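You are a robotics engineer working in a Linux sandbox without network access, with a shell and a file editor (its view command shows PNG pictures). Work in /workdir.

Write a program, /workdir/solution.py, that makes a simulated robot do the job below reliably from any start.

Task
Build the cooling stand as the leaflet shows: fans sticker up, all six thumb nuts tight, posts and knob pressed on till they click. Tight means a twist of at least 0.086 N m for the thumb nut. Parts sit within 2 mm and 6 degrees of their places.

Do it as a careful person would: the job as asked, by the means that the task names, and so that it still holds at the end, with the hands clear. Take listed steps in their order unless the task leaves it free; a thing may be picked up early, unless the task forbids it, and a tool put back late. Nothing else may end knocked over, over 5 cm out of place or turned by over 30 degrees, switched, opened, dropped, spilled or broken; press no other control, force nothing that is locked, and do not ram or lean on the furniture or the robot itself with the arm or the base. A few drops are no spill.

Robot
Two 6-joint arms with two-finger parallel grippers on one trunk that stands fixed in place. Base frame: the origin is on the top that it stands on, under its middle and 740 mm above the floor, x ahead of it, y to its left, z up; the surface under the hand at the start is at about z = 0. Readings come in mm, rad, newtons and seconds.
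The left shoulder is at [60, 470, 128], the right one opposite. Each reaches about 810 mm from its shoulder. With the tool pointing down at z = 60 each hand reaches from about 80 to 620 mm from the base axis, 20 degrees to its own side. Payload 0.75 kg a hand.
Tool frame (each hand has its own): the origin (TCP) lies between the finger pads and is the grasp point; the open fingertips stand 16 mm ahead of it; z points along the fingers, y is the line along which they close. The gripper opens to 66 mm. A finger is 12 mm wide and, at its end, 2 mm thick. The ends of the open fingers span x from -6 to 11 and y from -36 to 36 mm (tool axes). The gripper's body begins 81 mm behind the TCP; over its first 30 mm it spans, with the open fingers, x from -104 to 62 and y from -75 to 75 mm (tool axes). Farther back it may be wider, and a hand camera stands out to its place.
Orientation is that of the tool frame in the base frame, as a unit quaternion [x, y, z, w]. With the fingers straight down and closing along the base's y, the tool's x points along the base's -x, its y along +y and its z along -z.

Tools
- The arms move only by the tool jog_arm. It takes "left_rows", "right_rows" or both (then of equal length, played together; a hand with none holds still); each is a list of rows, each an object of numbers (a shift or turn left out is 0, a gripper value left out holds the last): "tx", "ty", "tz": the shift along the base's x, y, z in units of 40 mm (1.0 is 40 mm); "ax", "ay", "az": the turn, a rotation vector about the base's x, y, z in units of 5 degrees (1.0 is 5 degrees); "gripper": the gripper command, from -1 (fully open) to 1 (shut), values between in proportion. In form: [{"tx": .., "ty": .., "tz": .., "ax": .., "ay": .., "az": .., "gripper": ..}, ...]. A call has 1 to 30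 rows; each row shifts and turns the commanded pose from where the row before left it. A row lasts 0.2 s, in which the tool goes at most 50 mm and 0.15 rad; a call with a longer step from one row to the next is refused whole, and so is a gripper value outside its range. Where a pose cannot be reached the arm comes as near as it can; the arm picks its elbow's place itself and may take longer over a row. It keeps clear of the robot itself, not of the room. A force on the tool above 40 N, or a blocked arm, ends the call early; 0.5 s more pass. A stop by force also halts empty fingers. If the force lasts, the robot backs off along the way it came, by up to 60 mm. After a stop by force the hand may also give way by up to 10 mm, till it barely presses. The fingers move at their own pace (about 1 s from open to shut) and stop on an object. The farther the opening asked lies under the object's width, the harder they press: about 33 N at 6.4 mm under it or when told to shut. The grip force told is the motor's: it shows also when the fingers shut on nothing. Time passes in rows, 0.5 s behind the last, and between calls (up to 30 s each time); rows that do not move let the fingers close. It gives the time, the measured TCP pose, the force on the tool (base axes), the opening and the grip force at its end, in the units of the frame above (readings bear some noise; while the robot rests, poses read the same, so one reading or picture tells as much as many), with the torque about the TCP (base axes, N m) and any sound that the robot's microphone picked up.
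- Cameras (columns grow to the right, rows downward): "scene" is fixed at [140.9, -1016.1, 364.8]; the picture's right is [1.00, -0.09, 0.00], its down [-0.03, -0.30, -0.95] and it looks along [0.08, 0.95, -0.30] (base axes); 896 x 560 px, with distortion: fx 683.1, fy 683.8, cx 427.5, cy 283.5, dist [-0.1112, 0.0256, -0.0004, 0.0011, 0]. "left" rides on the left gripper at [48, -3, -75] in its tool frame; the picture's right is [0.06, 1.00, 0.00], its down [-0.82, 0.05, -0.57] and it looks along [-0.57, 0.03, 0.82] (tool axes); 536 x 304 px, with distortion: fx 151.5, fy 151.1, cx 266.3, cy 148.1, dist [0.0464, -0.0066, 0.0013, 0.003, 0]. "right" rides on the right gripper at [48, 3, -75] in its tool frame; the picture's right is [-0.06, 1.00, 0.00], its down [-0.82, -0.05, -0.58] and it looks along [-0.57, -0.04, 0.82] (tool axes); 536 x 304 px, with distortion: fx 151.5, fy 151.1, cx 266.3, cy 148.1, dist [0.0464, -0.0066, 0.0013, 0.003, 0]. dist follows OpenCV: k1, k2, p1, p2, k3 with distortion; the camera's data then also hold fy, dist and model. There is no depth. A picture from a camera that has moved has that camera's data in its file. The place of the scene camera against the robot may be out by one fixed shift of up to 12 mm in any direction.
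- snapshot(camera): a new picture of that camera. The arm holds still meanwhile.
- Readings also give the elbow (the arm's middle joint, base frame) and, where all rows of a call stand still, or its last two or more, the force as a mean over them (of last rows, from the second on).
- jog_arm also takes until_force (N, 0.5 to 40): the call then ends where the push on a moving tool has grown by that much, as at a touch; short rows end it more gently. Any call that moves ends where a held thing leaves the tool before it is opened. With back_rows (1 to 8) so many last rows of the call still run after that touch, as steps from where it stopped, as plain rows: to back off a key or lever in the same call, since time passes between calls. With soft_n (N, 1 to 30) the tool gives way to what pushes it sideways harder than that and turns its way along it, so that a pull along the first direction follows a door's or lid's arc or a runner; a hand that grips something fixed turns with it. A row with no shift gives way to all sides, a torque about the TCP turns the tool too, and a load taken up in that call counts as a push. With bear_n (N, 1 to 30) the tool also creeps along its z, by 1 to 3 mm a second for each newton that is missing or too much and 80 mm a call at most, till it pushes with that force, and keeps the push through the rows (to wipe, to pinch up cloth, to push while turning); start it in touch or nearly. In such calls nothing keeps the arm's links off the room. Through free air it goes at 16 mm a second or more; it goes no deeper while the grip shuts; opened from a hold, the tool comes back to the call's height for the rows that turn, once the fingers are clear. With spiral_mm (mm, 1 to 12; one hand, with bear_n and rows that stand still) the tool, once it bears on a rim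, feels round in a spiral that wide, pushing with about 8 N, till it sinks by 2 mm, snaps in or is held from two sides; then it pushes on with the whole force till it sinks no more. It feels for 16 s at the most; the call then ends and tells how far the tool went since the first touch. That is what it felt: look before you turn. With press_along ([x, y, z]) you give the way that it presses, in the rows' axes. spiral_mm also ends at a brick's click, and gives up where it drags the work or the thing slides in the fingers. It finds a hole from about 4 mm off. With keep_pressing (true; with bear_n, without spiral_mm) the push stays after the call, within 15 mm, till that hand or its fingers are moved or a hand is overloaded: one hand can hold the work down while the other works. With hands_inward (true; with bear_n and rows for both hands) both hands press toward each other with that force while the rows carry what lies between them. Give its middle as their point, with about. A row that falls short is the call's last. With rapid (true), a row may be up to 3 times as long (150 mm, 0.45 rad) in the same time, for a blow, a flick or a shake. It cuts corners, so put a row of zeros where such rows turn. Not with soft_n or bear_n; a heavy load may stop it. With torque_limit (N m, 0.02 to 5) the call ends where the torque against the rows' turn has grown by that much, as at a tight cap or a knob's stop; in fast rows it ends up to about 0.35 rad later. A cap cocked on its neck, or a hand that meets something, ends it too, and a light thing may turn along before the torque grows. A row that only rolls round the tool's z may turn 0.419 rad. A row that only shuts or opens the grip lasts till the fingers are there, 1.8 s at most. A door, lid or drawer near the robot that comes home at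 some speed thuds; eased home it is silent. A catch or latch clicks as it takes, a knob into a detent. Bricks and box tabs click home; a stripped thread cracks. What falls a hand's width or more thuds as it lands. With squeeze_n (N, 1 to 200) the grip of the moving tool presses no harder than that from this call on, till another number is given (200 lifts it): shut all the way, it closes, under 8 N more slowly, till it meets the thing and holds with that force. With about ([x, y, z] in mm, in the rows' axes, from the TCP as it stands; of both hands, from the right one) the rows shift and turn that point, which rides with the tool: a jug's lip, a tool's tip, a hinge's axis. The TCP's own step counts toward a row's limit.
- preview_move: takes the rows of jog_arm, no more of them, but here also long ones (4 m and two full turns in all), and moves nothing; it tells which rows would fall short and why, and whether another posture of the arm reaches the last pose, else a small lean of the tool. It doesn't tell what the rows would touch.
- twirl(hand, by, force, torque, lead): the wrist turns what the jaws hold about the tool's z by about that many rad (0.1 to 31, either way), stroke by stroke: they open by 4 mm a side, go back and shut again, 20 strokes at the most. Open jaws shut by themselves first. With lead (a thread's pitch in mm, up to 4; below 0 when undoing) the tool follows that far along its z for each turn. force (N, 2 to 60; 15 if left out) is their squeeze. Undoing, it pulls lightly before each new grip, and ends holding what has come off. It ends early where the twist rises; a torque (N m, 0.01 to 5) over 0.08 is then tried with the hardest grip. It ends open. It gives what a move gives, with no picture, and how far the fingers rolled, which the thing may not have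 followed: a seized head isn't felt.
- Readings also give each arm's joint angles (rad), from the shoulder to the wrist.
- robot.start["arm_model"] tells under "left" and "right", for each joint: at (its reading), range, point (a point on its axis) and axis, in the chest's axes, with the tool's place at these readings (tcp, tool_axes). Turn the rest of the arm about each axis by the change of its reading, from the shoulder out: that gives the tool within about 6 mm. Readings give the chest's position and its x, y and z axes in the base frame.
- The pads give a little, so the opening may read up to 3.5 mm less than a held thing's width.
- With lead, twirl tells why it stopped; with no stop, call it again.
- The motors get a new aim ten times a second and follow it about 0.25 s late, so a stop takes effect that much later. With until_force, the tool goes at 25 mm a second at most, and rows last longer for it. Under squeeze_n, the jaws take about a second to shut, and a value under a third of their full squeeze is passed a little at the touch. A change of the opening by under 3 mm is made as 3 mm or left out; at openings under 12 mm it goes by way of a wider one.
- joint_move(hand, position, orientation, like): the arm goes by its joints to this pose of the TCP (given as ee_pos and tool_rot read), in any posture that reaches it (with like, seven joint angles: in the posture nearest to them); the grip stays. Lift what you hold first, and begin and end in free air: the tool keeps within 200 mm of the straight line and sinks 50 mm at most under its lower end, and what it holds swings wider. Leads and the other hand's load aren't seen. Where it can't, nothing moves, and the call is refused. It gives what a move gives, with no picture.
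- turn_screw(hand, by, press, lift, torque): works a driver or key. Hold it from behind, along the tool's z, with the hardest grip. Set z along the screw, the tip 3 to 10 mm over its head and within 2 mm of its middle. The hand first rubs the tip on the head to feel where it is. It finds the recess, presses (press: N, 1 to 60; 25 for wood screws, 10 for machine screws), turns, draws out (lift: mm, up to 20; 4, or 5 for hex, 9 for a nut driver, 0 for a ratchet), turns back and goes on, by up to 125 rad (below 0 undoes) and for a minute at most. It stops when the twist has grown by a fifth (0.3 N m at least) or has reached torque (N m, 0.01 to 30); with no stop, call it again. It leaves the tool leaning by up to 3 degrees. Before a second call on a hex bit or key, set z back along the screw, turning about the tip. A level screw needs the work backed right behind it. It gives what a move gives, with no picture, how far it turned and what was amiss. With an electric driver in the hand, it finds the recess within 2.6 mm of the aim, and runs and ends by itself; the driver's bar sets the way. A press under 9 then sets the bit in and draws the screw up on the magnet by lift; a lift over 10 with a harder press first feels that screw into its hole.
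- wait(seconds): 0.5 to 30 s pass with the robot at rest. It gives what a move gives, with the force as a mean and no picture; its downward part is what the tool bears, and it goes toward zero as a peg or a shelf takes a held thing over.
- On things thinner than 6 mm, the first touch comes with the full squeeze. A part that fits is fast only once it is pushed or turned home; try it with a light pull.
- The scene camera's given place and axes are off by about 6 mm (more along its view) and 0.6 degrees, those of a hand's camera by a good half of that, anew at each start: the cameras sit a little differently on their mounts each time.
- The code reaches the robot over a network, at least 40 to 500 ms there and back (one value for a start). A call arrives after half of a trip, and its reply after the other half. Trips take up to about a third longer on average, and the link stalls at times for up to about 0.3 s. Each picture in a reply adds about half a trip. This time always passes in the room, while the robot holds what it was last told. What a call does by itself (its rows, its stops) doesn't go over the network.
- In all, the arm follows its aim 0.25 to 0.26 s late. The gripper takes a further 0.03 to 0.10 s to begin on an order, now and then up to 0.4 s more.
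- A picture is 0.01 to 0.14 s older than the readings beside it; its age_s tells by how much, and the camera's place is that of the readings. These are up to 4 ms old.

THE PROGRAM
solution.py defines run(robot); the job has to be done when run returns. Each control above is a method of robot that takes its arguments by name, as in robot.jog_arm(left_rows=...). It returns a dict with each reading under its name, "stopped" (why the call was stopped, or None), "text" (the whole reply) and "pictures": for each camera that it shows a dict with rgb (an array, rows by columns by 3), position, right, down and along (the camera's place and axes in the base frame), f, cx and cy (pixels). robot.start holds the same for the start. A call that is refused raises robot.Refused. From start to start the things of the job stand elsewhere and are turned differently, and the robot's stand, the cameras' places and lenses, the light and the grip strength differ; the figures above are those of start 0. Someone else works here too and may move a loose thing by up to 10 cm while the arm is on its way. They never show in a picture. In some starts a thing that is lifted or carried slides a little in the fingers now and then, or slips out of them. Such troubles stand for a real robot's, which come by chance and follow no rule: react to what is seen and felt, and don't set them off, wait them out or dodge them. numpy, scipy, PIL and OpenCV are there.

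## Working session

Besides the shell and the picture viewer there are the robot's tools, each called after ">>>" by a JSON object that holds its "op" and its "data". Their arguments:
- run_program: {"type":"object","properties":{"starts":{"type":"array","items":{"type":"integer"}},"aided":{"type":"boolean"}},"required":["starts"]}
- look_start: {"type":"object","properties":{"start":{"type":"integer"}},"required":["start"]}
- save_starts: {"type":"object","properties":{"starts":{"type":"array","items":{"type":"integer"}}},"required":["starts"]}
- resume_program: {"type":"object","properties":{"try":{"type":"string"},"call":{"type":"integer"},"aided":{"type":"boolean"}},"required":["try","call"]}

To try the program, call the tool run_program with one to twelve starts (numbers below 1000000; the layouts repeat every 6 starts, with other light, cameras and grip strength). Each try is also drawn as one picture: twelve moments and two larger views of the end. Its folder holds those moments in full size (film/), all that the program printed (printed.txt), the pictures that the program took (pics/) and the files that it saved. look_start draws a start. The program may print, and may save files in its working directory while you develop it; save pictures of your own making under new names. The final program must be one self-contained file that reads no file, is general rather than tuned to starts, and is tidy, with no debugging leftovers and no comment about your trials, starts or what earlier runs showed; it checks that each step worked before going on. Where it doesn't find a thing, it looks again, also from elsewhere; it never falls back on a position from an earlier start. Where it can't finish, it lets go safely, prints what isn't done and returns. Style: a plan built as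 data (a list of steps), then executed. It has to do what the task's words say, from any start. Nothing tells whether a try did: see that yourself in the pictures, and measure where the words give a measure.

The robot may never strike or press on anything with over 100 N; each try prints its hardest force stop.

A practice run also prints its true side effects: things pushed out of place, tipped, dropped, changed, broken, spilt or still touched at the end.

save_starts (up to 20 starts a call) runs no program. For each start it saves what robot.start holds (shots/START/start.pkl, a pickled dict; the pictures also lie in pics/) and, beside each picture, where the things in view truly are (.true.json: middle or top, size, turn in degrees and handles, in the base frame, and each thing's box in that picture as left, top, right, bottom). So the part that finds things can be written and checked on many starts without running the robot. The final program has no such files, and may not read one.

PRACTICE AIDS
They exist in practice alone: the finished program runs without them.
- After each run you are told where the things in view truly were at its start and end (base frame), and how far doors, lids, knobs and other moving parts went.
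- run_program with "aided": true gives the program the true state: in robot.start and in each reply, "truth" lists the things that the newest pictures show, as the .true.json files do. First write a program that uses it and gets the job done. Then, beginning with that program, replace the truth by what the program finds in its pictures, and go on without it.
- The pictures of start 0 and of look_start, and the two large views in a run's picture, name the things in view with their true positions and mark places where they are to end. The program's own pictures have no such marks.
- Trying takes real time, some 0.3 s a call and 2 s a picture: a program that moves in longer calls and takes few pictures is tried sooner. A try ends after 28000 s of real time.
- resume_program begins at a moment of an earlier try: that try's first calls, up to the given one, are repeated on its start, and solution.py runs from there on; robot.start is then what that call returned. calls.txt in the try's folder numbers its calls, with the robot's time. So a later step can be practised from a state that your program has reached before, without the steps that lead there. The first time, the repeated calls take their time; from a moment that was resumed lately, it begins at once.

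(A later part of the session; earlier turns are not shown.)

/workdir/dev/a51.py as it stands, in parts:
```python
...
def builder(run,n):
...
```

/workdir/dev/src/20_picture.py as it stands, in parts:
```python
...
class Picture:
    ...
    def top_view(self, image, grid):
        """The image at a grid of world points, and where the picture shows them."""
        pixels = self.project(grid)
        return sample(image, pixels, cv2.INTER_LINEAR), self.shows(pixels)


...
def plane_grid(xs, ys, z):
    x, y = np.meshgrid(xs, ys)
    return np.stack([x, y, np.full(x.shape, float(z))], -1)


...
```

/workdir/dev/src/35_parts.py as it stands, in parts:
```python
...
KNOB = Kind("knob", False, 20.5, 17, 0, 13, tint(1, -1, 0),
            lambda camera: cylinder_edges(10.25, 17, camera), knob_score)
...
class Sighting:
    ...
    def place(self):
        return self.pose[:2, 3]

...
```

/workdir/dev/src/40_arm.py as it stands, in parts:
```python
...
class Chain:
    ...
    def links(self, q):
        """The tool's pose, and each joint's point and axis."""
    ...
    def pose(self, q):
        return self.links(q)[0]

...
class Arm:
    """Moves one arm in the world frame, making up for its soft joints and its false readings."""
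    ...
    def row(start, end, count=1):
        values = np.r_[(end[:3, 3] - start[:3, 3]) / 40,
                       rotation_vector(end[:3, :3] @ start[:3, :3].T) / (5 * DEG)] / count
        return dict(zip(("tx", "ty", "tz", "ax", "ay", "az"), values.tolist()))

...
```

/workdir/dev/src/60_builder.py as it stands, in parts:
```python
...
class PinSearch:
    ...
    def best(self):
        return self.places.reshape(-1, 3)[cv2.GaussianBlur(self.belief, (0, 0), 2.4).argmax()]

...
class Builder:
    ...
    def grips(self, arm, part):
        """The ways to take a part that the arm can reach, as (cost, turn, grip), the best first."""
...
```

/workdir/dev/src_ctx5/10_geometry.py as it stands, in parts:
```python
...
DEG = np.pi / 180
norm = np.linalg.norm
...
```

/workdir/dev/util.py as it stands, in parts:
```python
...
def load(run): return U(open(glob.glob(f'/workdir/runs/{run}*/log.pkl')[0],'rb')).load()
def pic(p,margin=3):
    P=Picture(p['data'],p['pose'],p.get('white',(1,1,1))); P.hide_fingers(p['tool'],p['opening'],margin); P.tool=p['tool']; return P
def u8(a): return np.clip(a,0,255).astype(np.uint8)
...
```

```bash
cd /workdir/dev; cat src/35_parts.py; cat util.py a51.py tr.sh trf.sh; ls ../runs ../runs/025* 
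```

```text
# ---------------------------------------------------------------------------- the parts

# A part's frame lies in the middle of its top face.
WORK_AREA = ((50.0, 500.0), (-555.0, 175.0))
CORNER_HOLES = [np.array([x, y, 0.0]) for x in (-20, 20) for y in (-20, 20)]
HUES = {"orange": (12, 40, 0.40), "brass": (37, 66, 0.42), "red": (-18, 13, 0.38),
        "blue": (200, 242, 0.42), "green": (110, 162, 0.22)}  # from, to, least saturation
MAP_STEP = 1.5


def colour_layers(picture):
    """The gray image, then for each of HUES where the picture has that colour."""
    hue, saturation, _ = cv2.split(cv2.cvtColor(picture.rgb, cv2.COLOR_RGB2HSV))
    layers = {name: (((hue - low) % 360 < high - low) & (saturation > least)).astype(np.float32)
              for name, (low, high, least) in HUES.items()}
    return dict(layers, gray=picture.gray)


class TopView:
    """A picture's layers as seen from straight above, for things of a given height."""

    def __init__(self, picture, centre, reach):
        self.picture, self.layers = picture, colour_layers(picture)
        self.centre, self.reach = centre, reach
        self.axes = [np.arange(max(low - 45, middle - reach - 45), min(high, middle + reach) + 45,
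                               MAP_STEP) for middle, (low, high) in zip(centre, WORK_AREA)]
        self.pixels = {}

    def ring(self, layer, z, inner, outer, hidden=0.0):
        """The layer's mean over a ring round every place; hidden where little of the ring shows."""
        if z not in self.pixels:
            pixels = self.picture.project(plane_grid(*self.axes, z))
            self.pixels[z] = pixels, self.picture.shows(pixels).astype(np.float32)
        pixels, shown = self.pixels[z]
        span = np.arange(-int(outer / MAP_STEP), int(outer / MAP_STEP) + 1) * MAP_STEP
        distance = np.hypot(*np.meshgrid(span, span))
        kernel = ((distance >= inner) & (distance <= outer)).astype(np.float32)
        total, cover = (cv2.filter2D(image, -1, kernel / kernel.sum())
                        for image in (sample(self.layers[layer], pixels, cv2.INTER_LINEAR) * shown, shown))
        return np.where(cover > 0.6, total / np.maximum(cover, 0.1), hidden)

    def peaks(self, score, count):
        tops = (score >= cv2.dilate(score, np.ones((13, 13)))) & (score > 0.35)
        rows, columns = np.nonzero(tops)
        places = []
        for k in np.argsort(-score[rows, columns]):
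            place = np.array([self.axes[0][columns[k]], self.axes[1][rows[k]]])
            if all(norm(place - other) > 12 for other in places):
                places.append(place)
        return places[:count]


def darker(inner, outer):
    return 1 - (inner + 3) / (outer + 3)


def filter_score(view):
    contrast = darker(view.ring("gray", 8, 0, 18, 255), view.ring("gray", 8, 22, 26))
    rim = view.ring("orange", 8, 22, 26) - view.ring("orange", 8, 0, 18)
    return np.minimum(1.3 * rim, 5 * contrast)


def fan_score(view):
    blades = view.ring("gray", 15, 12, 21, 255)
    around = np.minimum(view.ring("gray", 15, 0, 8), view.ring("gray", 15, 24, 29))
    return np.minimum(1.5 * darker(blades, around), 1.5 * view.ring("green", 15, 0, 8))


def guard_score(view):
    coloured = sum(view.ring(layer, 12, 0, 28) for layer in ("orange", "blue", "green"))
    contrast = darker(view.ring("gray", 12, 0, 26, 255), view.ring("gray", 12, 33, 42))
    return np.minimum(1.8 * contrast, 1.8 - 3 * coloured)


def nut_score(view):
    return view.ring("brass", 12, 0, 7) - 2 * view.ring("brass", 8, 13, 17)


def knob_score(view):
    return view.ring("red", 15, 0, 10) - 2 * view.ring("red", 10, 19, 23)


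def post_score(view):
    side = (view.ring("blue", 3, 0, 6) + view.ring("blue", 20, 0, 6)) / 2
    cap = darker(view.ring("gray", 48, 0, 9, 255), view.ring("gray", 48, 13, 18))
    return 0.5 * side + 0.9 * np.clip(cap, 0, 0.6) - 0.6 * view.ring("blue", 48, 0, 9)


def silhouette(points, out, height, camera):
    """A prism's outline: its upper edge where the camera is inside it, else its lower edge."""
    outside = ((camera - points) * out).sum(1) > 0
    return points - outside[:, None] * height * UP


HOLE_EDGES = [circle_edges(hole, 2.15, 10, False) for hole in CORNER_HOLES]
FILTER_EDGES = np.vstack([circle_edges(np.zeros(3), 21.9, 48, False)] + HOLE_EDGES)
FAN_EDGES = np.vstack([circle_edges(np.zeros(3), 23.0, 48, False)] + HOLE_EDGES)
NUT_EDGES = np.vstack([circle_edges(np.zeros(3), 7.25, 32, True), circle_edges(np.zeros(3), 1.85, 8, False, 2)])
NUT_HEAD = 9.0  # the height of its knurled head; below that it is narrower
SQUARE_OUTLINE = rounded_outline(25, 25, 4.5, 2.5)


def guard_edges(camera):
    points, out = SQUARE_OUTLINE
    return edges(silhouette(points, out, 3, camera), -out)


def cylinder_edges(radius, height, camera):
    out = heading((np.arange(64) + 0.5) * np.pi / 32)
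    rows = [edges(silhouette(radius * out, out, height, camera), out)]
    distance = norm(camera[:2])
    if distance > 2 * radius:
        for side in (-1, 1):
            graze = heading(np.arctan2(camera[1], camera[0]) + side * np.arccos(radius / distance))
            depths = np.arange(2, height - 1, 4.0)
            rows.append(edges(radius * graze - depths[:, None] * UP, graze, UP))
    return np.vstack(rows)


def mixed(*weights):
    return lambda picture: picture.rgb @ np.float32(weights)


def tint(*weights):
    """How strongly a colour shows, in light and in shade alike."""
    return lambda picture: 100 * (picture.rgb @ np.float32(weights)) / (picture.gray + 12)


@dataclass(frozen=True)
class Kind:
    name: str
    square: bool
    width: float
    height: float
    rests_at: float  # the height of its underside as it is laid out
    grip_depth: float  # how far the fingertips reach below its top
    image: callable  # makes of a picture the image in which its edges show best
    edges: callable
    score: callable

    @property
    def opening(self):
        return min(self.width + 16, FULL_OPENING)

    @property
    def travel_height(self):
        return TRAVEL_Z + TIP + max(self.height - self.grip_depth, 0)

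    def fills(self, opening):
        return self.width - 4.5 < opening < self.width + 2

    def corners(self, pose):
        angles = np.arange(8) * np.pi / 4 + np.pi / 4
        rim = heading(angles[::2]) * np.sqrt(2) if self.square else heading(angles) * 1.08
        return apply(pose, np.r_[rim * self.width / 2, rim * self.width / 2 - self.height * UP])


FILTER = Kind("dust filter", True, 50, 8, 0, 5.5, mixed(0.7, 0.3, 0), lambda _: FILTER_EDGES, filter_score)
FAN = Kind("fan", True, 50, 15, 0, 11, mixed(0.3, 0.5, 0.2), lambda _: FAN_EDGES, fan_score)
GUARD = Kind("finger guard", True, 50, 3, 9, 5.5, mixed(0.2, 0.7, 0.1), guard_edges, guard_score)
NUT = Kind("thumb nut", False, 14.5, 12, 0, 9, mixed(1, 0, -1), lambda _: NUT_EDGES, nut_score)
POST = Kind("post", False, 21, 48, 0, 20, mixed(-0.2, -0.8, 0),
            lambda camera: cylinder_edges(10, 48, camera), post_score)
KNOB = Kind("knob", False, 20.5, 17, 0, 13, tint(1, -1, 0),
            lambda camera: cylinder_edges(10.25, 17, camera), knob_score)
KINDS = (FILTER, FAN, GUARD, NUT, POST, KNOB)


@dataclass(eq=False)
class Sighting:
    kind: Kind
    pose: np.ndarray
    support: float = 1.0
    distance: float = 1.0
    fallen: bool = False  # it may lie aslant, or on other things

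    @property
    def place(self):
        return self.pose[:2, 3]

    def overlaps(self, other):
        return (norm(other.place - self.place) < 0.42 * (other.kind.width + self.kind.width)
                and not (self.fallen != other.fallen and self.kind is not other.kind))


def fit_part(pictures, kind, pose, spread, reaches):
    """Fits a part near pose; the search widths are in mm."""
    spread = np.array(spread, float)
    if not kind.square:
        spread[5] = 1e-4
    scale = np.mean([picture.focal[0] / norm((pose - picture.pose)[:3, 3]) for picture in pictures])
    return fit_edges([(picture, kind.image(picture)) for picture in pictures], kind.edges, pose, spread,
                     np.maximum(scale * np.array(reaches), 1.5), 4.0)


def fit_lying(picture, kind, pose):
    return fit_part([picture], kind, pose, (3, 3, kind.width / 35, 0.01, 0.01, 0.1), (4, 2, 2, 0))


def fit_outline(picture, kind, pose, spread):
    """Fits a round part by its dark outline against the white plate."""
    flank = NUT_HEAD if kind is NUT else kind.height
    return fit_edges([(picture, -picture.rgb.min(2))], lambda camera: cylinder_edges(kind.width / 2, flank, camera),
                     pose, (*spread, 1e-4), (5, 3, 2, 1.5), 8.0)


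def match_square(picture, kind, place, z):
    """A square part's pose near place, by the best match of its pattern."""
    image = {FILTER: picture.rgb @ np.float32((1, 0, -1)), FAN: picture.gray,
             GUARD: -60 * np.log(picture.gray + 5)}[kind]
    span = np.arange(-48, 48.1, 1.0)
    grid = plane_grid(place[0] + span, place[1] + span, z)
    view, shown = picture.top_view(image, grid)
    patch = plane_grid(span[12:-12], span[12:-12], 0)
    radius, slots = norm(patch, axis=-1), 0
    if kind is GUARD:
        slots = 0.5 * correlation(4 * picture.top_view(-picture.rgb[..., 2], grid)[0], shown,
                                  np.cos((radius - 7.6) * 2 * np.pi / 4.15), (radius > 4) & (radius < 22))
    guesses = []
    for yaw in np.arange(0, 90, 6) * DEG:
        local = np.abs(patch @ rotation(UP * yaw))[..., :2]
        outside = local.max(-1) - 25
        pattern = outside < 0
        weights = (outside < 4) * (radius > 17) * 1.0
        if kind is not GUARD:
            pattern &= (radius > 23) & (norm(local - 20, axis=-1) > 2.5)
            weights[outside > 0] *= 0.4
        score = (correlation(view, shown, pattern, weights) + slots)[36:-36, 36:-36]
        best = np.unravel_index(score.argmax(), score.shape)
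        guesses.append((score[best], level(*grid[36:-36, 36:-36][best], yaw)))
    return max(guesses, key=lambda guess: guess[0])


def guess_parts(view, kind):
    """Level poses at which the view may show a part of this kind, with how well each matches."""
    picture, z = view.picture, kind.rests_at + kind.height
    if min(len(axis) for axis in view.axes) < 30:
        return
    for place in view.peaks(kind.score(view).astype(np.float32), 8):
        steep = norm(np.r_[place, z] - picture.pose[:3, 3]) < 1.8 * (picture.pose[2, 3] - z)
        if (steep and norm(place - view.centre) < view.reach
                and all(low < value < high for value, (low, high) in zip(place, WORK_AREA))):
            yield match_square(picture, kind, place, z) if kind.square else (1, level(*place, z))


def find_parts(picture, kinds, centre, reach):
    """The parts of these kinds that stand on the table within reach of centre."""
    view, found = TopView(picture, centre, reach), []
    for kind in kinds:
        for match, pose in guess_parts(view, kind):
            if match < (0.5 if kind is GUARD else 0.35):
                continue
            fit = fit_lying(picture, kind, pose)
            if fit.support < 0.6 or fit.matched < 20 or kind is GUARD and not black_frame(picture, fit.pose):
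                continue
            pose = along_rails(picture, fit.pose) if kind is GUARD else fit.pose
            found.append(Sighting(kind, pose, fit.support * min(match, 1), norm(pose[:3, 3] - picture.pose[:3, 3])))
    return found


def find_fallen(pictures, kind, centre, base):
    """The parts of a kind near centre, also those that lie aslant or on other things."""
    def fit_freely(views, pose):
        return fit_part(views, kind, pose, (6, 6, 15, *[0.25 if kind.square else 0.01] * 2, 0.2), (5, 4, 3, 2, 2, 0))

    tilts = [np.eye(4)] + [frame(axes=rotation(0.4 * heading(k * np.pi / 3))) for k in range(6)] * kind.square
    past_base = [picture.without([apply(base, PLATE_OUTLINE[0])]) for picture in pictures]
    found = []
    for picture, floor in itertools.product(pictures, (0, 25, 50)):
        lowered = copy.copy(picture)
        lowered.pose = raised(picture.pose, -floor)
        for _, guess in guess_parts(TopView(lowered, centre, 170), kind):
            guess = raised(guess, floor)
            if any(norm((guess - part.pose)[:3, 3]) < 10 and part.support > 0.8 for part in found):
                continue
            fit = max((fit_freely([picture], guess @ tilt) for tilt in tilts), key=lambda fit: fit.matched)
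            if fit.support < 0.5 or fit.matched < 20:
                continue
            for pose in (fit.pose, level(*fit.pose[:3, 3], yaw_of(fit.pose)), guess):
                fit = fit_freely(past_base if pose[2, 3] < 20 else pictures, pose)
                if fit.support > 0.6 and fit.matched > 60 and (kind is not GUARD or black_frame(picture, fit.pose)):
                    found.append(Sighting(kind, fit.pose, fit.support, 100.0, fallen=True))
    return found


def along_rails(picture, pose):
    """A guard's pose, with its x along the wooden rails that it lies on."""
    points = [(a * x, b * y, -3) for a in (-1, 1) for b in (-1, 1) for x in (28, 32, 36) for y in (9, 13)]

    def wood(trial):
        colours = sample(picture.rgb, picture.project(apply(trial, [points])))[0]
        return np.maximum(colours[:, 0] - colours[:, 2], 0).sum()

    return max((pose, pose @ level(0, 0, 0, np.pi / 2)), key=wood)


def black_frame(picture, pose):
    """Whether the frame of a square part is colourless and darker than what lies round it."""
    def colour(out):
        points = [(a * x, b * y, 0) for a in (-1, 1) for b in (-1, 1) for x, y in ((out, 14), (14, out))]
        return np.median(sample(picture.rgb, picture.project(apply(pose, [points])))[0], 0)

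    return np.ptp(colour(22)) < 0.4 * colour(22).max() and colour(22).mean() < 0.88 * colour(36).mean()


import sys,pickle,glob,importlib,types,json
import numpy as np,cv2
np.set_printoptions(precision=2,suppress=True,linewidth=220)
S=types.ModuleType('S'); sys.modules['S']=S
exec(compile('note=lambda *a:None; show=lambda T:0\n'+''.join(open(f).read() for f in sorted(glob.glob('/workdir/dev/src/*.py'))),'S','exec'),S.__dict__)
globals().update({k:v for k,v in S.__dict__.items() if not k.startswith('__')})
from lib0 import sheet,plot
np.set_printoptions(precision=2,suppress=True,linewidth=220)
def show(T):
    x=untwist(T); return np.r_[x[:3],np.degrees(x[3:])]
class U(pickle.Unpickler):
    def find_class(s,m,n):
        return getattr(S,n) if hasattr(S,n) and not m.startswith(('numpy','builtins','scipy')) else super().find_class(m,n)
def load(run): return U(open(glob.glob(f'/workdir/runs/{run}*/log.pkl')[0],'rb')).load()
def pic(p,margin=3):
    P=Picture(p['data'],p['pose'],p.get('white',(1,1,1))); P.hide_fingers(p['tool'],p['opening'],margin); P.tool=p['tool']; return P
def u8(a): return np.clip(a,0,255).astype(np.uint8)
def big(a,s): return cv2.resize(u8(a),None,fx=s,fy=s,interpolation=cv2.INTER_CUBIC)
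def crop(P,point,half,s):
    u,v=P.project(np.array(point,float)); return big(cv2.getRectSubPix(u8(P.rgb),(2*half,2*half),(float(round(u)+.5),float(round(v)+.5))),s)
def rowpose(T,row):
    g=lambda k:row.get(k,0)
    return frame(T[:3,3]+40*np.array([g('tx'),g('ty'),g('tz')]),rotation(5*DEG*np.array([g('ax'),g('ay'),g('az')]))@T[:3,:3])
def recal(D,side='right'):
    class Rb: start=D['start']
    a=Arm(Rb,side); a.calibration.adopt(D['values'])
    for p in D['pics']:
        if p['side']==side: p['tool']=a.calibration.tool(p['q']); p['pose']=p['tool']@a.calibration.eye
    if 'white' not in D['pics'][0]:
        w=[]
        for p in D['pics'][:13]:
            P=pic(p); uv=P.project(apply(D['base'],[(x,-25,0) for x in (-40,-20,0,20,40)])); w+=list(sample(P.rgb,uv[:,None])[:,0][P.shows(uv)])
        w=np.array(w); w=np.median(w/w.mean(1)[:,None],0)
        for p in D['pics']: p['white']=w
    return a
from util import *
import re
plan=make_plan()
def builder(run,n):
    D=load(run); f=sorted([f for f in glob.glob(f'/workdir/runs/{run}/states/*') if int(f.split('/')[-1][:-4])<=n],key=lambda f:int(f.split('/')[-1][:-4]))[-1]
    St=pickle.load(open(f,'rb'))
    class R: start=St['start']
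    B=Builder(R); K={k.name:k for k in KINDS}
    for a in (B.left,B.right):
        d=St[a.side]; a.aim=d['aim']; a.calibration.adopt(d['values']); a.calibration.views=d['views']; a.take(d['reply']); a.white=d['white']
    B.bench.base=St['base']; B.bench.loose=[Sighting(K[k],p,s,d) for k,p,s,d in St['loose']]; B.bench.built=[t for t in plan if t.name in St['built']]
    return B,D
if __name__=='__main__':
  for run,n,kind in (('020_start35',1400,POST),('020_start30',1330,POST),('020_start39',650,GUARD)):
    B,D=builder(run,n); a=B.right; print(run,a.calibration.values[:6]/DEG)
    for part in B.bench.loose:
      if part.kind is kind:
        print(' ',part.place,'r',norm(part.place-a.shoulder[:2]))
        for c,yaw,pitch in B.grasps(a,part)[:4]:
            T=holding(kind,part.pose[:3,3],yaw,pitch); Rd=a.chain.pose(a.solve(T)); tip=apply(Rd,(0,0,TIP))
            print('    ',round(c,1),'spin',round(wrapped(yaw-a.bearing(part.place))/DEG),'pitch',round(pitch/DEG),'read r',round(norm(tip[:2]-a.shoulder[:2])),'z',round(tip[2]),'read pitch',round(np.degrees(Rd[:3,2]@heading(a.bearing(tip)))))
#!/bin/sh
cat /workdir/runs/$1*/trace.txt | sed "s/right_//g; s/stopped in row [0-9]* (right hand): //; s/; the commanded pose is now the measured one//; s/the right tool went since the first touch/went/; s/'//g; s/  */ /g; s/moment: \[[^]]*\], //; s/wrist_force/F/; s/gripper_width/w/; s/grip_force/gf/"
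#!/bin/sh
# trf.sh RUN: only steps, drops, failures, searches
./tr.sh $1 | grep "DROPPED\|FAILED\|sought\|base again\|^[a-z]" | grep -v "^survey" | sed 's/np.float64//g; s/array//g; s/\.[0-9]*\([] ,]\)/\1/g; s/[(),]//g; s/  */ /g; s/\]\s*[01]\.[0-9]* \[.*/]/' | cut -c1-110
../runs:
002_start0
003_start0
004_start0
005_start0
005_start1
005_start4
006_start2
006_start3
007_start3
008_start20
008_start21
008_start22
008_start23
008_start24
008_start25
009_start20
010_start0
010_start1
011_start1
012_start1
013_start0
013_start1
014_start2
014_start3
014_start4
014_start5
015_start1
016_start0
016_start8
017_start0
017_start2
017_start3
018_start1
019_start1
020_start30
020_start31
020_start32
020_start33
020_start34
020_start35
020_start36
020_start37
020_start38
020_start39
020_start40
020_start41
021_start0
022_start42
022_start43
022_start44
022_start45
022_start46
022_start47
023_start30
023_start35
024_start48
024_start49
024_start50
024_start51
024_start52
024_start53
024_start54
024_start55
024_start56
024_start57
024_start58
024_start59
025_start60
025_start61
025_start62
025_start63

../runs/025_start60:
calls.txt
film
film.png
log.pkl
pics
printed.txt
solution.py
states
trace.txt

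../runs/025_start61:
calls.txt
film
film.png
log.pkl
pics
printed.txt
solution.py
states
trace.txt

../runs/025_start62:
calls.txt
film
film.png
log.pkl
pics
printed.txt
solution.py
states
trace.txt

../runs/025_start63:
calls.txt
film
film.png
log.pkl
pics
printed.txt
solution.py
states
trace.txt
```

```bash
cd /workdir/dev; cat > a62.py <<'E'
from util import *
for run in ('025_start61','024_start49','024_start55'):
    D=load(run); print(run)
    s=D['start']; print('start',s['left_ee_pos'],s['left_joint angles'],s['left_tool_rot'])
    for l in D['log'][:4 if run.endswith('61') else 1]:
        r=l['r']; k=l['k']
        print(l['n'],l['name'],l['where'][:5],len(k.get('left_rows',[])),r.get('left_ee_pos'),r.get('left_joint angles'),r.get('stopped'),r.get('left_wrist_force'))
        if l['n']==1:
            print(np.array([[row[x] for x in ('tx','ty','tz','ax','ay','az')] for row in k['left_rows']])*[40,40,40,5,5,5])
            print(r['text'][:900])
E
python3 a62.py
```

```text
025_start61
start [289.8, -6.7, 217.3] [1.122, 0.888, 0.0, 0.173, 0.002, 2.094, 1.121] [0.0, 1.0, 0.007, -0.003]
1 jog_arm ['send', 'send', 'follow', 'move', 'travel'] 22 [413.4, 110.7, 276.5] [0.791, 0.838, 0.0, 0.042, 0.009, 2.211, 0.801] stopped in row 22 (left hand): the arm was blocked; the commanded pose is now the measured one [19.3, -19.1, 21.3]
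[[-0.51  1.15 11.51 -1.37 -0.71  0.02]
 [ 0.    0.    0.    0.    0.    0.  ]
 [ 5.17 28.75 -6.75  0.95  0.27  0.19]
 [ 2.27 28.36  2.83 -0.03 -0.    0.02]
 [ 2.33 28.21  2.9  -0.02 -0.    0.01]
 [ 2.37 28.12  2.95 -0.02 -0.    0.01]
 [ 2.39 28.06  3.   -0.02 -0.    0.01]
 [ 2.42 28.01  3.05 -0.02 -0.    0.01]
 [ 2.44 27.96  3.09 -0.03 -0.    0.  ]
 [ 2.46 27.92  3.14 -0.03 -0.01  0.  ]
 [-1.04 30.99 15.78 -1.45 -1.62  0.  ]
 [ 2.27 27.63  2.44  0.1  -0.07  0.  ]
 [ 2.26 27.51  2.59  0.1  -0.07  0.  ]
 [ 2.42 27.72  2.74  0.19 -0.11 -0.04]
 [ 2.29 27.42  2.9   0.12 -0.06  0.05]
 [ 2.35 27.44  3.07  0.15 -0.07  0.  ]
 [ 2.39 27.41  3.24  0.16 -0.06  0.  ]
 [ 0.    0.    0.    0.    0.    0.  ]
 [ 0.    0.    0.    0.    0.    0.  ]
 [ 0.    0.    0.    0.    0.    0.  ]
 [ 0.    0.    0.    0.    0.    0.  ]
 [ 4.04 -1.87 -4.47  0.28  1.23 -0.25]]
t: 5.6
left_ee_pos: [413.4, 110.7, 276.5]
left_tool_rot: [-0.003, 1.0, -0.021, 0.016]
left_wrist_force: [19.3, -19.1, 21.3]
left_moment: [-0.2, -0.32, 0.06]
left_gripper_width: 66.1
left_grip_force: 0.0
left_joint angles: [0.791, 0.838, 0.0, 0.042, 0.009, 2.211, 0.801]
left_elbow: [244.9, 283.0, 285.1]
right_ee_pos: [353.6, -425.9, 332.9]
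right_tool_rot: [-0.003, 1.0, -0.002, -0.005]
right_wrist_force: [-2.1, -0.4, -1.6]
right_moment: [0.1, -0.16, 0.05]
right_gripper_width: 66.1
right_grip_force: 0.0
right_joint angles: [0.15, -0.145, 0.0, 1.379, -0.002, 1.92, 0.143]
right_elbow: [76.0, -468.0, 432.7]
left joints allow a turn about the tool's z of: [0.0, 0.0]
chest position: [-0.0, 0.0, 128.0]
chest axes: [[1.0, 0.0, 0.0], [0.0, 1.0, 0.0], [0.0, 0.0, 1.0]]
stops so far: 1
stopped in row 22 (left hand): the arm was blocked; the commanded pose is now the measured one
2 jog_arm ['send', 'send', 'follow', 'move', 'travel'] 4 [413.4, 110.7, 276.4] [0.791, 0.838, 0.0, 0.042, 0.009, 2.211, 0.801] None [19.8, -19.0, 22.7]
3 joint_move ['anchor', 'travel', 'park', 'recover', 'run'] 0 [413.6, 110.5, 276.3] [0.791, 0.838, 0.0, 0.042, 0.009, 2.21, 0.801] None [18.4, -19.4, 21.1]
4 jog_arm ['send', 'send', 'follow', 'move', 'travel'] 18 [420.2, 117.1, 274.6] [0.771, 0.84, 0.0, 0.045, 0.01, 2.211, 0.784] stopped in row 5 (left hand): the force on the tool passed its limit at 40 N (the readings are from after the stop); the commanded pose is now the measured one [14.1, -13.8, 13.7]
024_start49
start [395.4, 469.9, 203.9] [0.002, -0.068, 0.0, 1.731, -0.002, 1.491, 0.002] [0.0, 1.0, 0.001, -0.006]
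1 jog_arm ['send', 'send', 'follow', 'move', 'travel'] 11 [335.2, 412.4, 272.2] [0.209, -0.253, 0.0, 1.695, -0.003, 1.695, 0.209] None [3.2, -0.9, 2.1]
[[  2.05   0.2    3.54   0.02  -0.64   0.01]
 [  0.     0.     0.     0.     0.     0.  ]
 [-20.7  -16.02  18.12  -0.29  -0.16  -0.02]
 [-16.5  -13.88  15.77  -0.05  -0.06  -0.01]
 [-13.36 -14.33  21.3   -0.2   -1.08  -0.01]
 [-16.75 -13.97  15.93  -0.09  -0.06  -0.01]
 [  0.     0.     0.     0.     0.     0.  ]
 [  0.     0.     0.     0.     0.     0.  ]
 [  0.     0.     0.     0.     0.     0.  ]
 [  0.     0.     0.     0.     0.     0.  ]
 [  1.81   1.56  -6.39   0.44   0.95   0.06]]
t: 2.9
left_ee_pos: [335.2, 412.4, 272.2]
left_tool_rot: [0.0, 1.0, 0.001, 0.003]
left_wrist_force: [3.2, -0.9, 2.1]
left_moment: [-0.07, 0.06, 0.02]
left_gripper_width: 65.9
left_grip_force: 0.0
left_joint angles: [0.209, -0.253, 0.0, 1.695, -0.003, 1.695, 0.209]
left_elbow: [43.1, 474.1, 432.9]
right_ee_pos: [304.6, -287.1, 312.0]
right_tool_rot: [-0.001, 1.0, -0.004, -0.003]
right_wrist_force: [0.3, 1.3, 1.7]
right_moment: [-0.16, 0.2, 0.0]
right_gripper_width: 65.9
right_grip_force: 0.0
right_joint angles: [0.642, -0.138, 0.0, 1.445, -0.002, 1.845, 0.639]
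right_elbow: [74.1, -459.0, 433.0]
left joints allow a turn about the tool's z of: [3.142, -2.793]
chest position: [-0.0, 0.1, 127.9]
chest axes: [[1.0, 0.0, 0.0], [0.0, 1.0, 0.0], [0.0, 0.0, 1.0]]
024_start55
start [289.4, 10.3, 218.0] [1.108, 0.66, 0.0, 0.607, 0.002, 1.892, 1.107] [0.001, 1.0, 0.008, -0.005]
1 jog_arm ['send', 'send', 'follow', 'move', 'travel'] 21 [329.7, 412.7, 279.6] [0.194, -0.264, 0.0, 1.681, 0.021, 1.724, 0.202] None [0.2, -1.9, -1.0]
[[-0.28  0.36 10.73 -1.27 -0.54 -0.04]
 [ 0.    0.    0.    0.    0.    0.  ]
 [ 4.33 31.87  9.72 -0.63 -0.66  0.09]
 [ 2.82 28.63  1.65  0.12 -0.03 -0.  ]
 [ 2.81 28.64  1.86  0.11 -0.03  0.  ]
 [ 2.81 28.64  2.04  0.11 -0.02  0.  ]
 [ 2.82 28.65  2.22  0.1  -0.02  0.  ]
 [ 2.82 28.66  2.38  0.1  -0.02  0.01]
 [ 2.83 28.67  2.55  0.09 -0.01  0.01]
 [ 1.49 29.89  2.69  0.43  0.37  0.01]
 [ 2.74 28.6   2.86  0.05  0.02  0.01]
 [ 2.74 28.61  3.    0.04  0.02  0.01]
 [ 2.73 28.61  3.14  0.02  0.02  0.01]
 [ 2.09 27.16  3.28 -0.41  0.19 -0.04]
 [ 2.84 28.57  3.41 -0.02 -0.03  0.01]
 [ 2.83 28.58  3.53 -0.03 -0.05  0.  ]
 [ 0.    0.    0.    0.    0.    0.  ]
 [ 0.    0.    0.    0.    0.    0.  ]
 [ 0.    0.    0.    0.    0.    0.  ]
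 [ 0.    0.    0.    0.    0.    0.  ]
 [ 4.12 -1.17 -0.99  0.22 -0.05  0.01]]
t: 4.8
left_ee_pos: [329.7, 412.7, 279.6]
left_tool_rot: [-0.003, 1.0, -0.011, -0.002]
left_wrist_force: [0.2, -1.9, -1.0]
left_moment: [0.09, 0.07, 0.03]
left_gripper_width: 66.1
left_grip_force: 0.0
left_joint angles: [0.194, -0.264, 0.0, 1.681, 0.021, 1.724, 0.202]
left_elbow: [39.1, 474.0, 432.9]
right_ee_pos: [352.1, -396.0, 266.9]
right_tool_rot: [-0.001, 1.0, -0.001, -0.005]
right_wrist_force: [-1.9, 0.5, -0.9]
right_moment: [-0.06, -0.04, -0.04]
right_gripper_width: 66.1
right_grip_force: 0.0
right_joint angles: [0.248, -0.178, 0.0, 1.641, 0.0, 1.693, 0.244]
right_elbow: [65.0, -468.9, 434.1]
left joints allow a turn about the tool's z of: [3.142, -2.793]
chest position: [0.0, 0.1, 127.9]
chest axes: [[1.0, 0.0, 0.0], [0.0, 1.0, 0.0], [0.0, 0.0, 1.0]]
```

View /workdir/runs/025_start61/film.png

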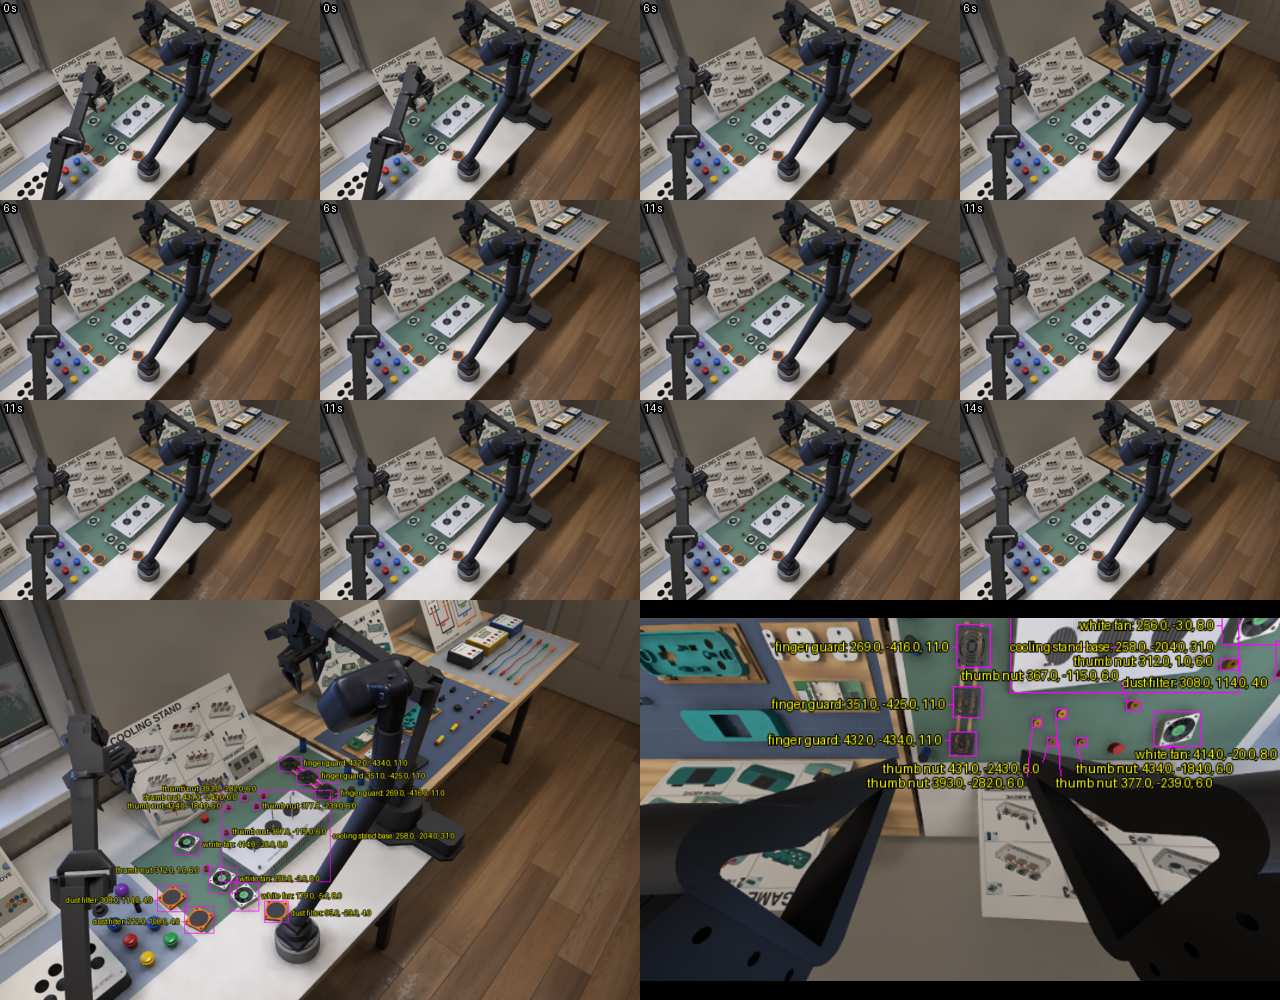

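```bash
cd /workdir/dev; cat > a63.py <<'E'
from util import *
S_=[(int(f.split('/')[-2]),pickle.load(open(f,'rb'))) for f in glob.glob('/workdir/shots/*/start.pkl')]
for f in glob.glob('/workdir/runs/02[0-5]*/states'):
    g=sorted(glob.glob(f+'/*.pkl'))
    if g: S_.append((int(f.split('/')[-2].split('start')[1]),pickle.load(open(g[0],'rb'))['start']))
S_.sort(key=lambda a:(a[0]%6,a[0]))
for k in range(6):
    print('layout',k)
    for side in ('left','right'):
        A=np.array([np.r_[s[side+'_ee_pos'],s[side+'_joint angles'][3]] for n,s in S_ if n%6==k]); print('  ',side,A.min(0),A.max(0))
s=S_[0][1]; print(s['arm_model']['left']['range'])
class R: start=s
a=Arm(R,'left')
for e in (0.04,.1,.15,.2,.25,.3):
    q=a.q.copy(); q[2]=e; p=a.chain.links(q)[1]; print(e,norm(p[4]-p[1]))
E
python3 a63.py; ./trf.sh 025_start63 | tail -12; grep survey ../runs/025_start63/trace.txt ../runs/024_start51/trace.txt  ../runs/024_start57/trace.txt ../runs/020_start33/trace.txt| cut -c1-520
```

```text
layout 0
   left [289.8   -6.3  204.9    0.25] [396.1  470.   219.6    1.73]
   right [ 395.5 -470.8  204.1    1.7] [ 396.1  -470.5   214.8     1.73]
layout 1
   left [289.4   -6.7  203.8    0.17] [396.8  469.9  293.7    1.73]
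   right [ 291.7  -426.1   255.8     1.38] [ 388.5 -287.   341.1    1.7]
layout 2
   left [289.9   -5.7  218.1    0.26] [396.7  469.8  287.8    1.56]
   right [ 279.7 -486.4  258.8    1.4] [ 417.6  -334.3   336.3     1.76]
layout 3
   left [289.9   -5.5  204.6    0.26] [396.7  469.5  263.     1.73]
   right [ 267.4  -459.4   243.2     1.48] [ 388.6  -313.    331.3     1.79]
layout 4
   left [290.1   -1.4  204.5    0.42] [396.7  470.9  284.5    1.73]
   right [ 269.4  -430.6   246.8     1.53] [ 410.7  -366.5   329.3     1.77]
layout 5
   left [289.9    0.9  204.2    0.46] [396.8  470.9  290.3    1.73]
   right [ 275.3  -417.    253.5     1.39] [ 332.4  -304.    349.4     1.73]
[[-3.05433, 3.05433], [-1.81514, 1.22173], [0.0, 0.0], [0.03491, 3.10669], [-3.05433, 3.05433], [-1.8326, 2.19911], [-3.05433, 3.05433]]
0.04 604.0616805416855
0.1 605.2052108245207
0.15 605.7421736044585
0.2 605.9006028757764
0.25 605.6803995973816
0.3 605.0817014280186
post 4 662 t 1145.6
 base again 0 172 [ 250 -199 28 -0 0 -90]
 FAILED 665 none left
knob 1 665 t 1148.8
 FAILED 693 no way to take the knob
knob 1 693 t 1154.2
 base again 0 174 [ 250 -199 28 -0 0 -90]
 FAILED 697 none left
knob 1 697 t 1201.8
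 base again 0 175 [ 250 -199 28 -0 0 -90]
 FAILED 700 none left
taking the hands away 700 t 1205.2
../runs/025_start63/trace.txt:survey 75 post(335,-497) post(280,-469)  nut(423,-301)  nut(361,-188) post(436,-401) uard(350,-402) uard(268,-395)  nut(354,-141)  nut(355,-268)  nut(404,-208) lter(482,71)  nut(411,-91) knob(469,-71) lter(124,-49) fan(119,-134) fan(285,4) lter(213,119) fan(397,-6)
../runs/024_start51/trace.txt:survey 75 post(281,-469)  nut(424,-301) post(437,-401) uard(351,-402) post(336,-497) uard(188,-389) uard(269,-396)  nut(355,-141)  nut(361,-188)  nut(356,-269)  nut(405,-209) lter(483,71)  nut(412,-91) knob(469,-72) lter(125,-49) fan(120,-134) lter(214,117) fan(285,4) fan(397,-7)
../runs/024_start57/trace.txt:survey 75 uard(269,-396) post(336,-498) post(280,-469) post(437,-402)  nut(356,-269)  nut(424,-301) uard(351,-402) uard(188,-389)  nut(360,-188)  nut(404,-209) lter(482,71)  nut(354,-140)  nut(412,-91) knob(469,-72) lter(125,-49) fan(120,-134) lter(214,118) fan(284,4) fan(397,-7)
../runs/020_start33/trace.txt:survey 75 [('post', [335.0, -498.0], np.float64(1.0)), ('post', [280.0, -469.0], np.float64(1.0)), (' nut', [423.0, -301.0], np.float64(1.0)), ('post', [436.0, -401.0], np.float64(0.91)), ('uard', [350.0, -402.0], np.float64(0.76)), ('uard', [186.0, -389.0], np.float64(0.51)), ('uard', [268.0, -395.0], np.float64(0.61)), (' nut', [360.0, -187.0], np.float64(1.0)), (' nut', [355.0, -268.0], np.float64(1.0)), (' nut', [404.0, -208.0], np.float64(1.0)), ('lter', [482.0, 72.0], np.float64(
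../runs/020_start33/trace.txt:survey 284 [('fan', [396.0, -6.0], np.float64(0.83)), ('post', [297.0, 6.0], np.float64(0.67)), ('uard', [187.0, -388.0], np.float64(0.54)), ('post', [335.0, -498.0], np.float64(1.0)), ('post', [280.0, -469.0], np.float64(0.98)), ('post', [200.0, -468.0], np.float64(0.77)), ('post', [436.0, -401.0], np.float64(0.82)), ('uard', [350.0, -402.0], np.float64(0.83)), ('uard', [268.0, -395.0], np.float64(0.69)), (' nut', [404.0, -208.0], np.float64(1.0)), (' nut', [355.0, -268.0], np.float64
../runs/020_start33/trace.txt:survey 324 [('fan', [396.0, -6.0], np.float64(0.83)), ('post', [297.0, 6.0], np.float64(0.67)), ('uard', [187.0, -388.0], np.float64(0.54)), ('post', [335.0, -498.0], np.float64(1.0)), ('post', [280.0, -469.0], np.float64(0.98)), ('post', [200.0, -468.0], np.float64(0.77)), ('post', [436.0, -401.0], np.float64(0.82)), ('uard', [350.0, -402.0], np.float64(0.83)), ('uard', [268.0, -395.0], np.float64(0.69)), (' nut', [404.0, -208.0], np.float64(1.0)), (' nut', [355.0, -268.0], np.float64
../runs/020_start33/trace.txt:survey 364 [('post', [297.0, 6.0], np.float64(0.67)), ('uard', [187.0, -388.0], np.float64(0.54)), ('post', [335.0, -498.0], np.float64(1.0)), ('post', [280.0, -469.0], np.float64(0.98)), ('post', [200.0, -468.0], np.float64(0.77)), ('post', [436.0, -401.0], np.float64(0.82)), ('uard', [350.0, -402.0], np.float64(0.83)), ('uard', [268.0, -395.0], np.float64(0.69)), (' nut', [404.0, -208.0], np.float64(1.0)), (' nut', [355.0, -268.0], np.float64(1.0)), (' nut', [423.0, -300.0], np.float
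../runs/020_start33/trace.txt:survey 404 [('post', [297.0, 6.0], np.float64(0.67)), ('uard', [187.0, -388.0], np.float64(0.54)), ('post', [436.0, -401.0], np.float64(0.82)), ('uard', [350.0, -402.0], np.float64(0.83)), ('uard', [268.0, -395.0], np.float64(0.69)), (' nut', [404.0, -208.0], np.float64(1.0)), (' nut', [355.0, -268.0], np.float64(1.0)), (' nut', [423.0, -300.0], np.float64(1.0)), (' nut', [361.0, -188.0], np.float64(1.0)), (' nut', [353.0, -140.0], np.float64(0.96)), ('knob', [467.0, -71.0], np.float64
../runs/020_start33/trace.txt:survey 444 [('post', [297.0, 6.0], np.float64(0.67)), ('uard', [187.0, -388.0], np.float64(0.54)), ('post', [436.0, -401.0], np.float64(0.82)), ('uard', [350.0, -402.0], np.float64(0.83)), ('uard', [268.0, -395.0], np.float64(0.69)), (' nut', [404.0, -208.0], np.float64(1.0)), (' nut', [355.0, -268.0], np.float64(1.0)), (' nut', [423.0, -300.0], np.float64(1.0)), (' nut', [361.0, -188.0], np.float64(1.0)), (' nut', [353.0, -140.0], np.float64(0.96)), ('knob', [467.0, -71.0], np.float64
../runs/020_start33/trace.txt:survey 484 [('post', [297.0, 6.0], np.float64(0.67)), ('uard', [187.0, -388.0], np.float64(0.54)), ('post', [436.0, -401.0], np.float64(0.82)), ('uard', [350.0, -402.0], np.float64(0.83)), ('uard', [268.0, -395.0], np.float64(0.69)), (' nut', [404.0, -208.0], np.float64(1.0)), (' nut', [355.0, -268.0], np.float64(1.0)), (' nut', [423.0, -300.0], np.float64(1.0)), (' nut', [361.0, -188.0], np.float64(1.0)), (' nut', [353.0, -140.0], np.float64(0.96)), ('knob', [467.0, -71.0], np.float64
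```

```bash
cd /workdir/dev; cat > a64.py <<'E'
from a51 import *
for run,n in (('025_start63',660),('024_start51',2000),('024_start57',2000)):
    B,D=builder(run,n)
    for part in B.bench.loose:
        if part.kind is KNOB:
            for arm in (B.right,B.left):
                print(run,arm.side,part.place,round(norm(part.place-arm.shoulder[:2])),[(round(c,1),round(t/DEG),round(np.degrees(np.arctan2(g[0,2],-g[2,2])))) for c,t,g in itertools.islice(B.grips(arm,part),3)])
# all far parts in all layouts
for run in ['024_start%d'%k for k in range(48,54)]:
    B,D=builder(run,100); print(run)
    for part in B.bench.loose:
        if norm(part.place-B.right.shoulder[:2])>520:
            print('   ',part.kind.name,part.place.round(),[(arm.side,round(norm(part.place-arm.shoulder[:2])),[(round(c,1),round(np.degrees(np.arctan2(g[0,2],-g[2,2])))) for c,t,g in itertools.islice(B.grips(arm,part),1)]) for arm in (B.right,B.left)])
E
python3 a64.py | sed 's/np.float64//g'
```

```text
025_start63 right [468.24 -71.4 ] 570 [((88.8), 179, -30), ((93.6), 359, 22), ((105.6), 359, 15)]
025_start63 left [468.24 -71.4 ] 678 []
024_start51 right [466.82 -71.29] 569 [((75.3), 179, -30), ((79.4), 359, 22), ((91.4), 359, 15)]
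024_start51 left [466.82 -71.29] 677 []
024_start57 right [467.52 -71.32] 570 [((85.0), 179, -30), ((89.4), 359, 22), ((101.4), 359, 15)]
024_start57 left [467.52 -71.32] 678 []
024_start48
    finger guard [439.  93.] [('right', 678, []), ('left', 534, [((7.8), 15)])]
    dust filter [188.  68.] [('right', 553, [((2.0), 0)]), ('left', 422, [((0.2), 0)])]
    fan [271.  13.] [('right', 527, [((0.5), 0)]), ('left', 504, [((0.4), 0)])]
    dust filter [298. 117.] [('right', 633, [((19.1), -30)]), ('left', 426, [((0.3), 0)])]
    dust filter [395. 108.] [('right', 668, []), ('left', 494, [((9.5), 0)])]
    fan [413. -19.] [('right', 572, [((3.1), 8)]), ('left', 603, [((9.3), -22)])]
024_start49
    knob [ 446. -115.] [('right', 524, [((2.4), 0)]), ('left', 701, [])]
    thumb nut [308.  -4.] [('right', 528, [((0.5), 0)]), ('left', 535, [((1.1), 0)])]
    dust filter [210. 105.] [('right', 595, [((5.4), 15)]), ('left', 394, [((0.2), 0)])]
    dust filter [306. 111.] [('right', 631, [((25.2), 22)]), ('left', 435, [((0.6), 0)])]
    fan [411. -24.] [('right', 567, [((3.1), 8)]), ('left', 606, [((7.1), 22)])]
024_start50
    knob [404. -59.] [('right', 536, [((0.6), 0)]), ('left', 631, [((8.4), 22)])]
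    fan [294.  -5.] [('right', 521, [((0.2), 0)]), ('left', 530, [((0.8), 0)])]
    dust filter [240. 117.] [('right', 614, [((30.8), 15)]), ('left', 396, [((0.8), 0)])]
    dust filter [321.  90.] [('right', 618, [((36.2), 22)]), ('left', 461, [((1.3), 0)])]
    dust filter [413.  93.] [('right', 664, []), ('left', 517, [((4.5), 0)])]
    fan [417.  -2.] [('right', 589, [((9.9), -15)]), ('left', 591, [((11.9), 15)])]
024_start51
    dust filter [483.  71.] [('right', 687, []), ('left', 581, [((294.1), 22)])]
    knob [469. -72.] [('right', 570, [((107.0), -30)]), ('left', 679, [])]
    dust filter [214. 117.] [('right', 607, [((7.5), 15)]), ('left', 385, [((1.2), 0)])]
    fan [285.   4.] [('right', 524, [((0.4), 0)]), ('left', 517, [((2.6), 0)])]
    fan [397.  -7.] [('right', 573, [((3.0), 8)]), ('left', 584, [((5.5), 15)])]
024_start52
    dust filter [130.  87.] [('right', 561, [((7.0), 8)]), ('left', 390, [((0.2), 0)])]
    fan [260.  12.] [('right', 522, [((1.4), 0)]), ('left', 500, [((1.0), 0)])]
    dust filter [276. 103.] [('right', 612, [((32.5), -22)]), ('left', 426, [((1.5), 0)])]
    dust filter [414. 111.] [('right', 680, []), ('left', 504, [((0.8), 0)])]
    fan [393.  13.] [('right', 586, [((5.3), 15)]), ('left', 566, [((2.9), 8)])]
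024_start53
    thumb nut [404. -53.] [('right', 541, [((0.3), 0)]), ('left', 625, [((11.0), 22)])]
    fan [318. -13.] [('right', 525, [((0.6), 0)]), ('left', 547, [((1.1), 0)])]
    dust filter [231. 121.] [('right', 616, [((37.9), 22)]), ('left', 388, [((1.3), 0)])]
    dust filter [301.  94.] [('right', 614, [((27.6), -15)]), ('left', 446, [((1.1), 0)])]
    dust filter [388. 119.] [('right', 674, []), ('left', 480, [((0.6), 0)])]
    fan [434.  -1.] [('right', 600, [((14.1), -22)]), ('left', 601, [((20.7), 22)])]
```

```bash
cd /workdir/dev; python3 - <<'E'
import json,glob
for k in range(6):
    seen={}
    for s in range(k,20,6):
        for f in glob.glob(f'/workdir/shots/{s}/pics/*.true.json'):
            T=json.load(open(f)); T=T if isinstance(T,list) else T.get('things',T)
            for t in T:
                nm=t.get('name')
                if not any(w in nm for w in ('filter','fan','guard','nut','post','knob','base')): seen[nm]={a:b for a,b in t.items() if a not in ('name','box')}
    print(k,seen)
E
ls /workdir/runs/024_start51/film | head -20
```

```text
0 {}
1 {}
2 {}
3 {}
4 {}
5 {}
00_0s.png
01_62s.png
02_139s.png
03_222s.png
04_441s.png
05_672s.png
06_922s.png
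07_1140s.png
08_1557s.png
09_1920s.png
10_2488s.png
11_2751s.png
```

```bash
cd /workdir/dev; cat > a65.py <<'E'
from util import *
ims=[]
for k in range(48,54):
    D=load('024_start%d'%k); P=[p for p in D['pics'] if p['by']=='survey'][:12]
    xs=np.arange(380,560,1.); ys=np.arange(160,-560,-1.)
    grid=plane_grid(xs,ys,0); acc=np.zeros(grid.shape,np.float32); best=np.full(grid.shape[:2],1e9)
    for p in P:
        Q=pic(p); v,s=Q.top_view(Q.rgb,grid); d=norm(grid-Q.pose[:3,3],axis=-1); m=s&(d<best); acc[m]=v[m]; best[m]=d[m]
    im=u8(acc*1.3).copy()
    for x in (470,500): cv2.line(im,(x-380,0),(x-380,720),(255,0,255),1)
    for y in (0,-200,-400): cv2.line(im,(0,160-y),(15,160-y),(255,255,0),1)
    ims.append(im)
cv2.imwrite('/workdir/v/a.png',np.hstack(ims)[...,::-1])
E
python3 a65.py
```

```text
(no output)
```

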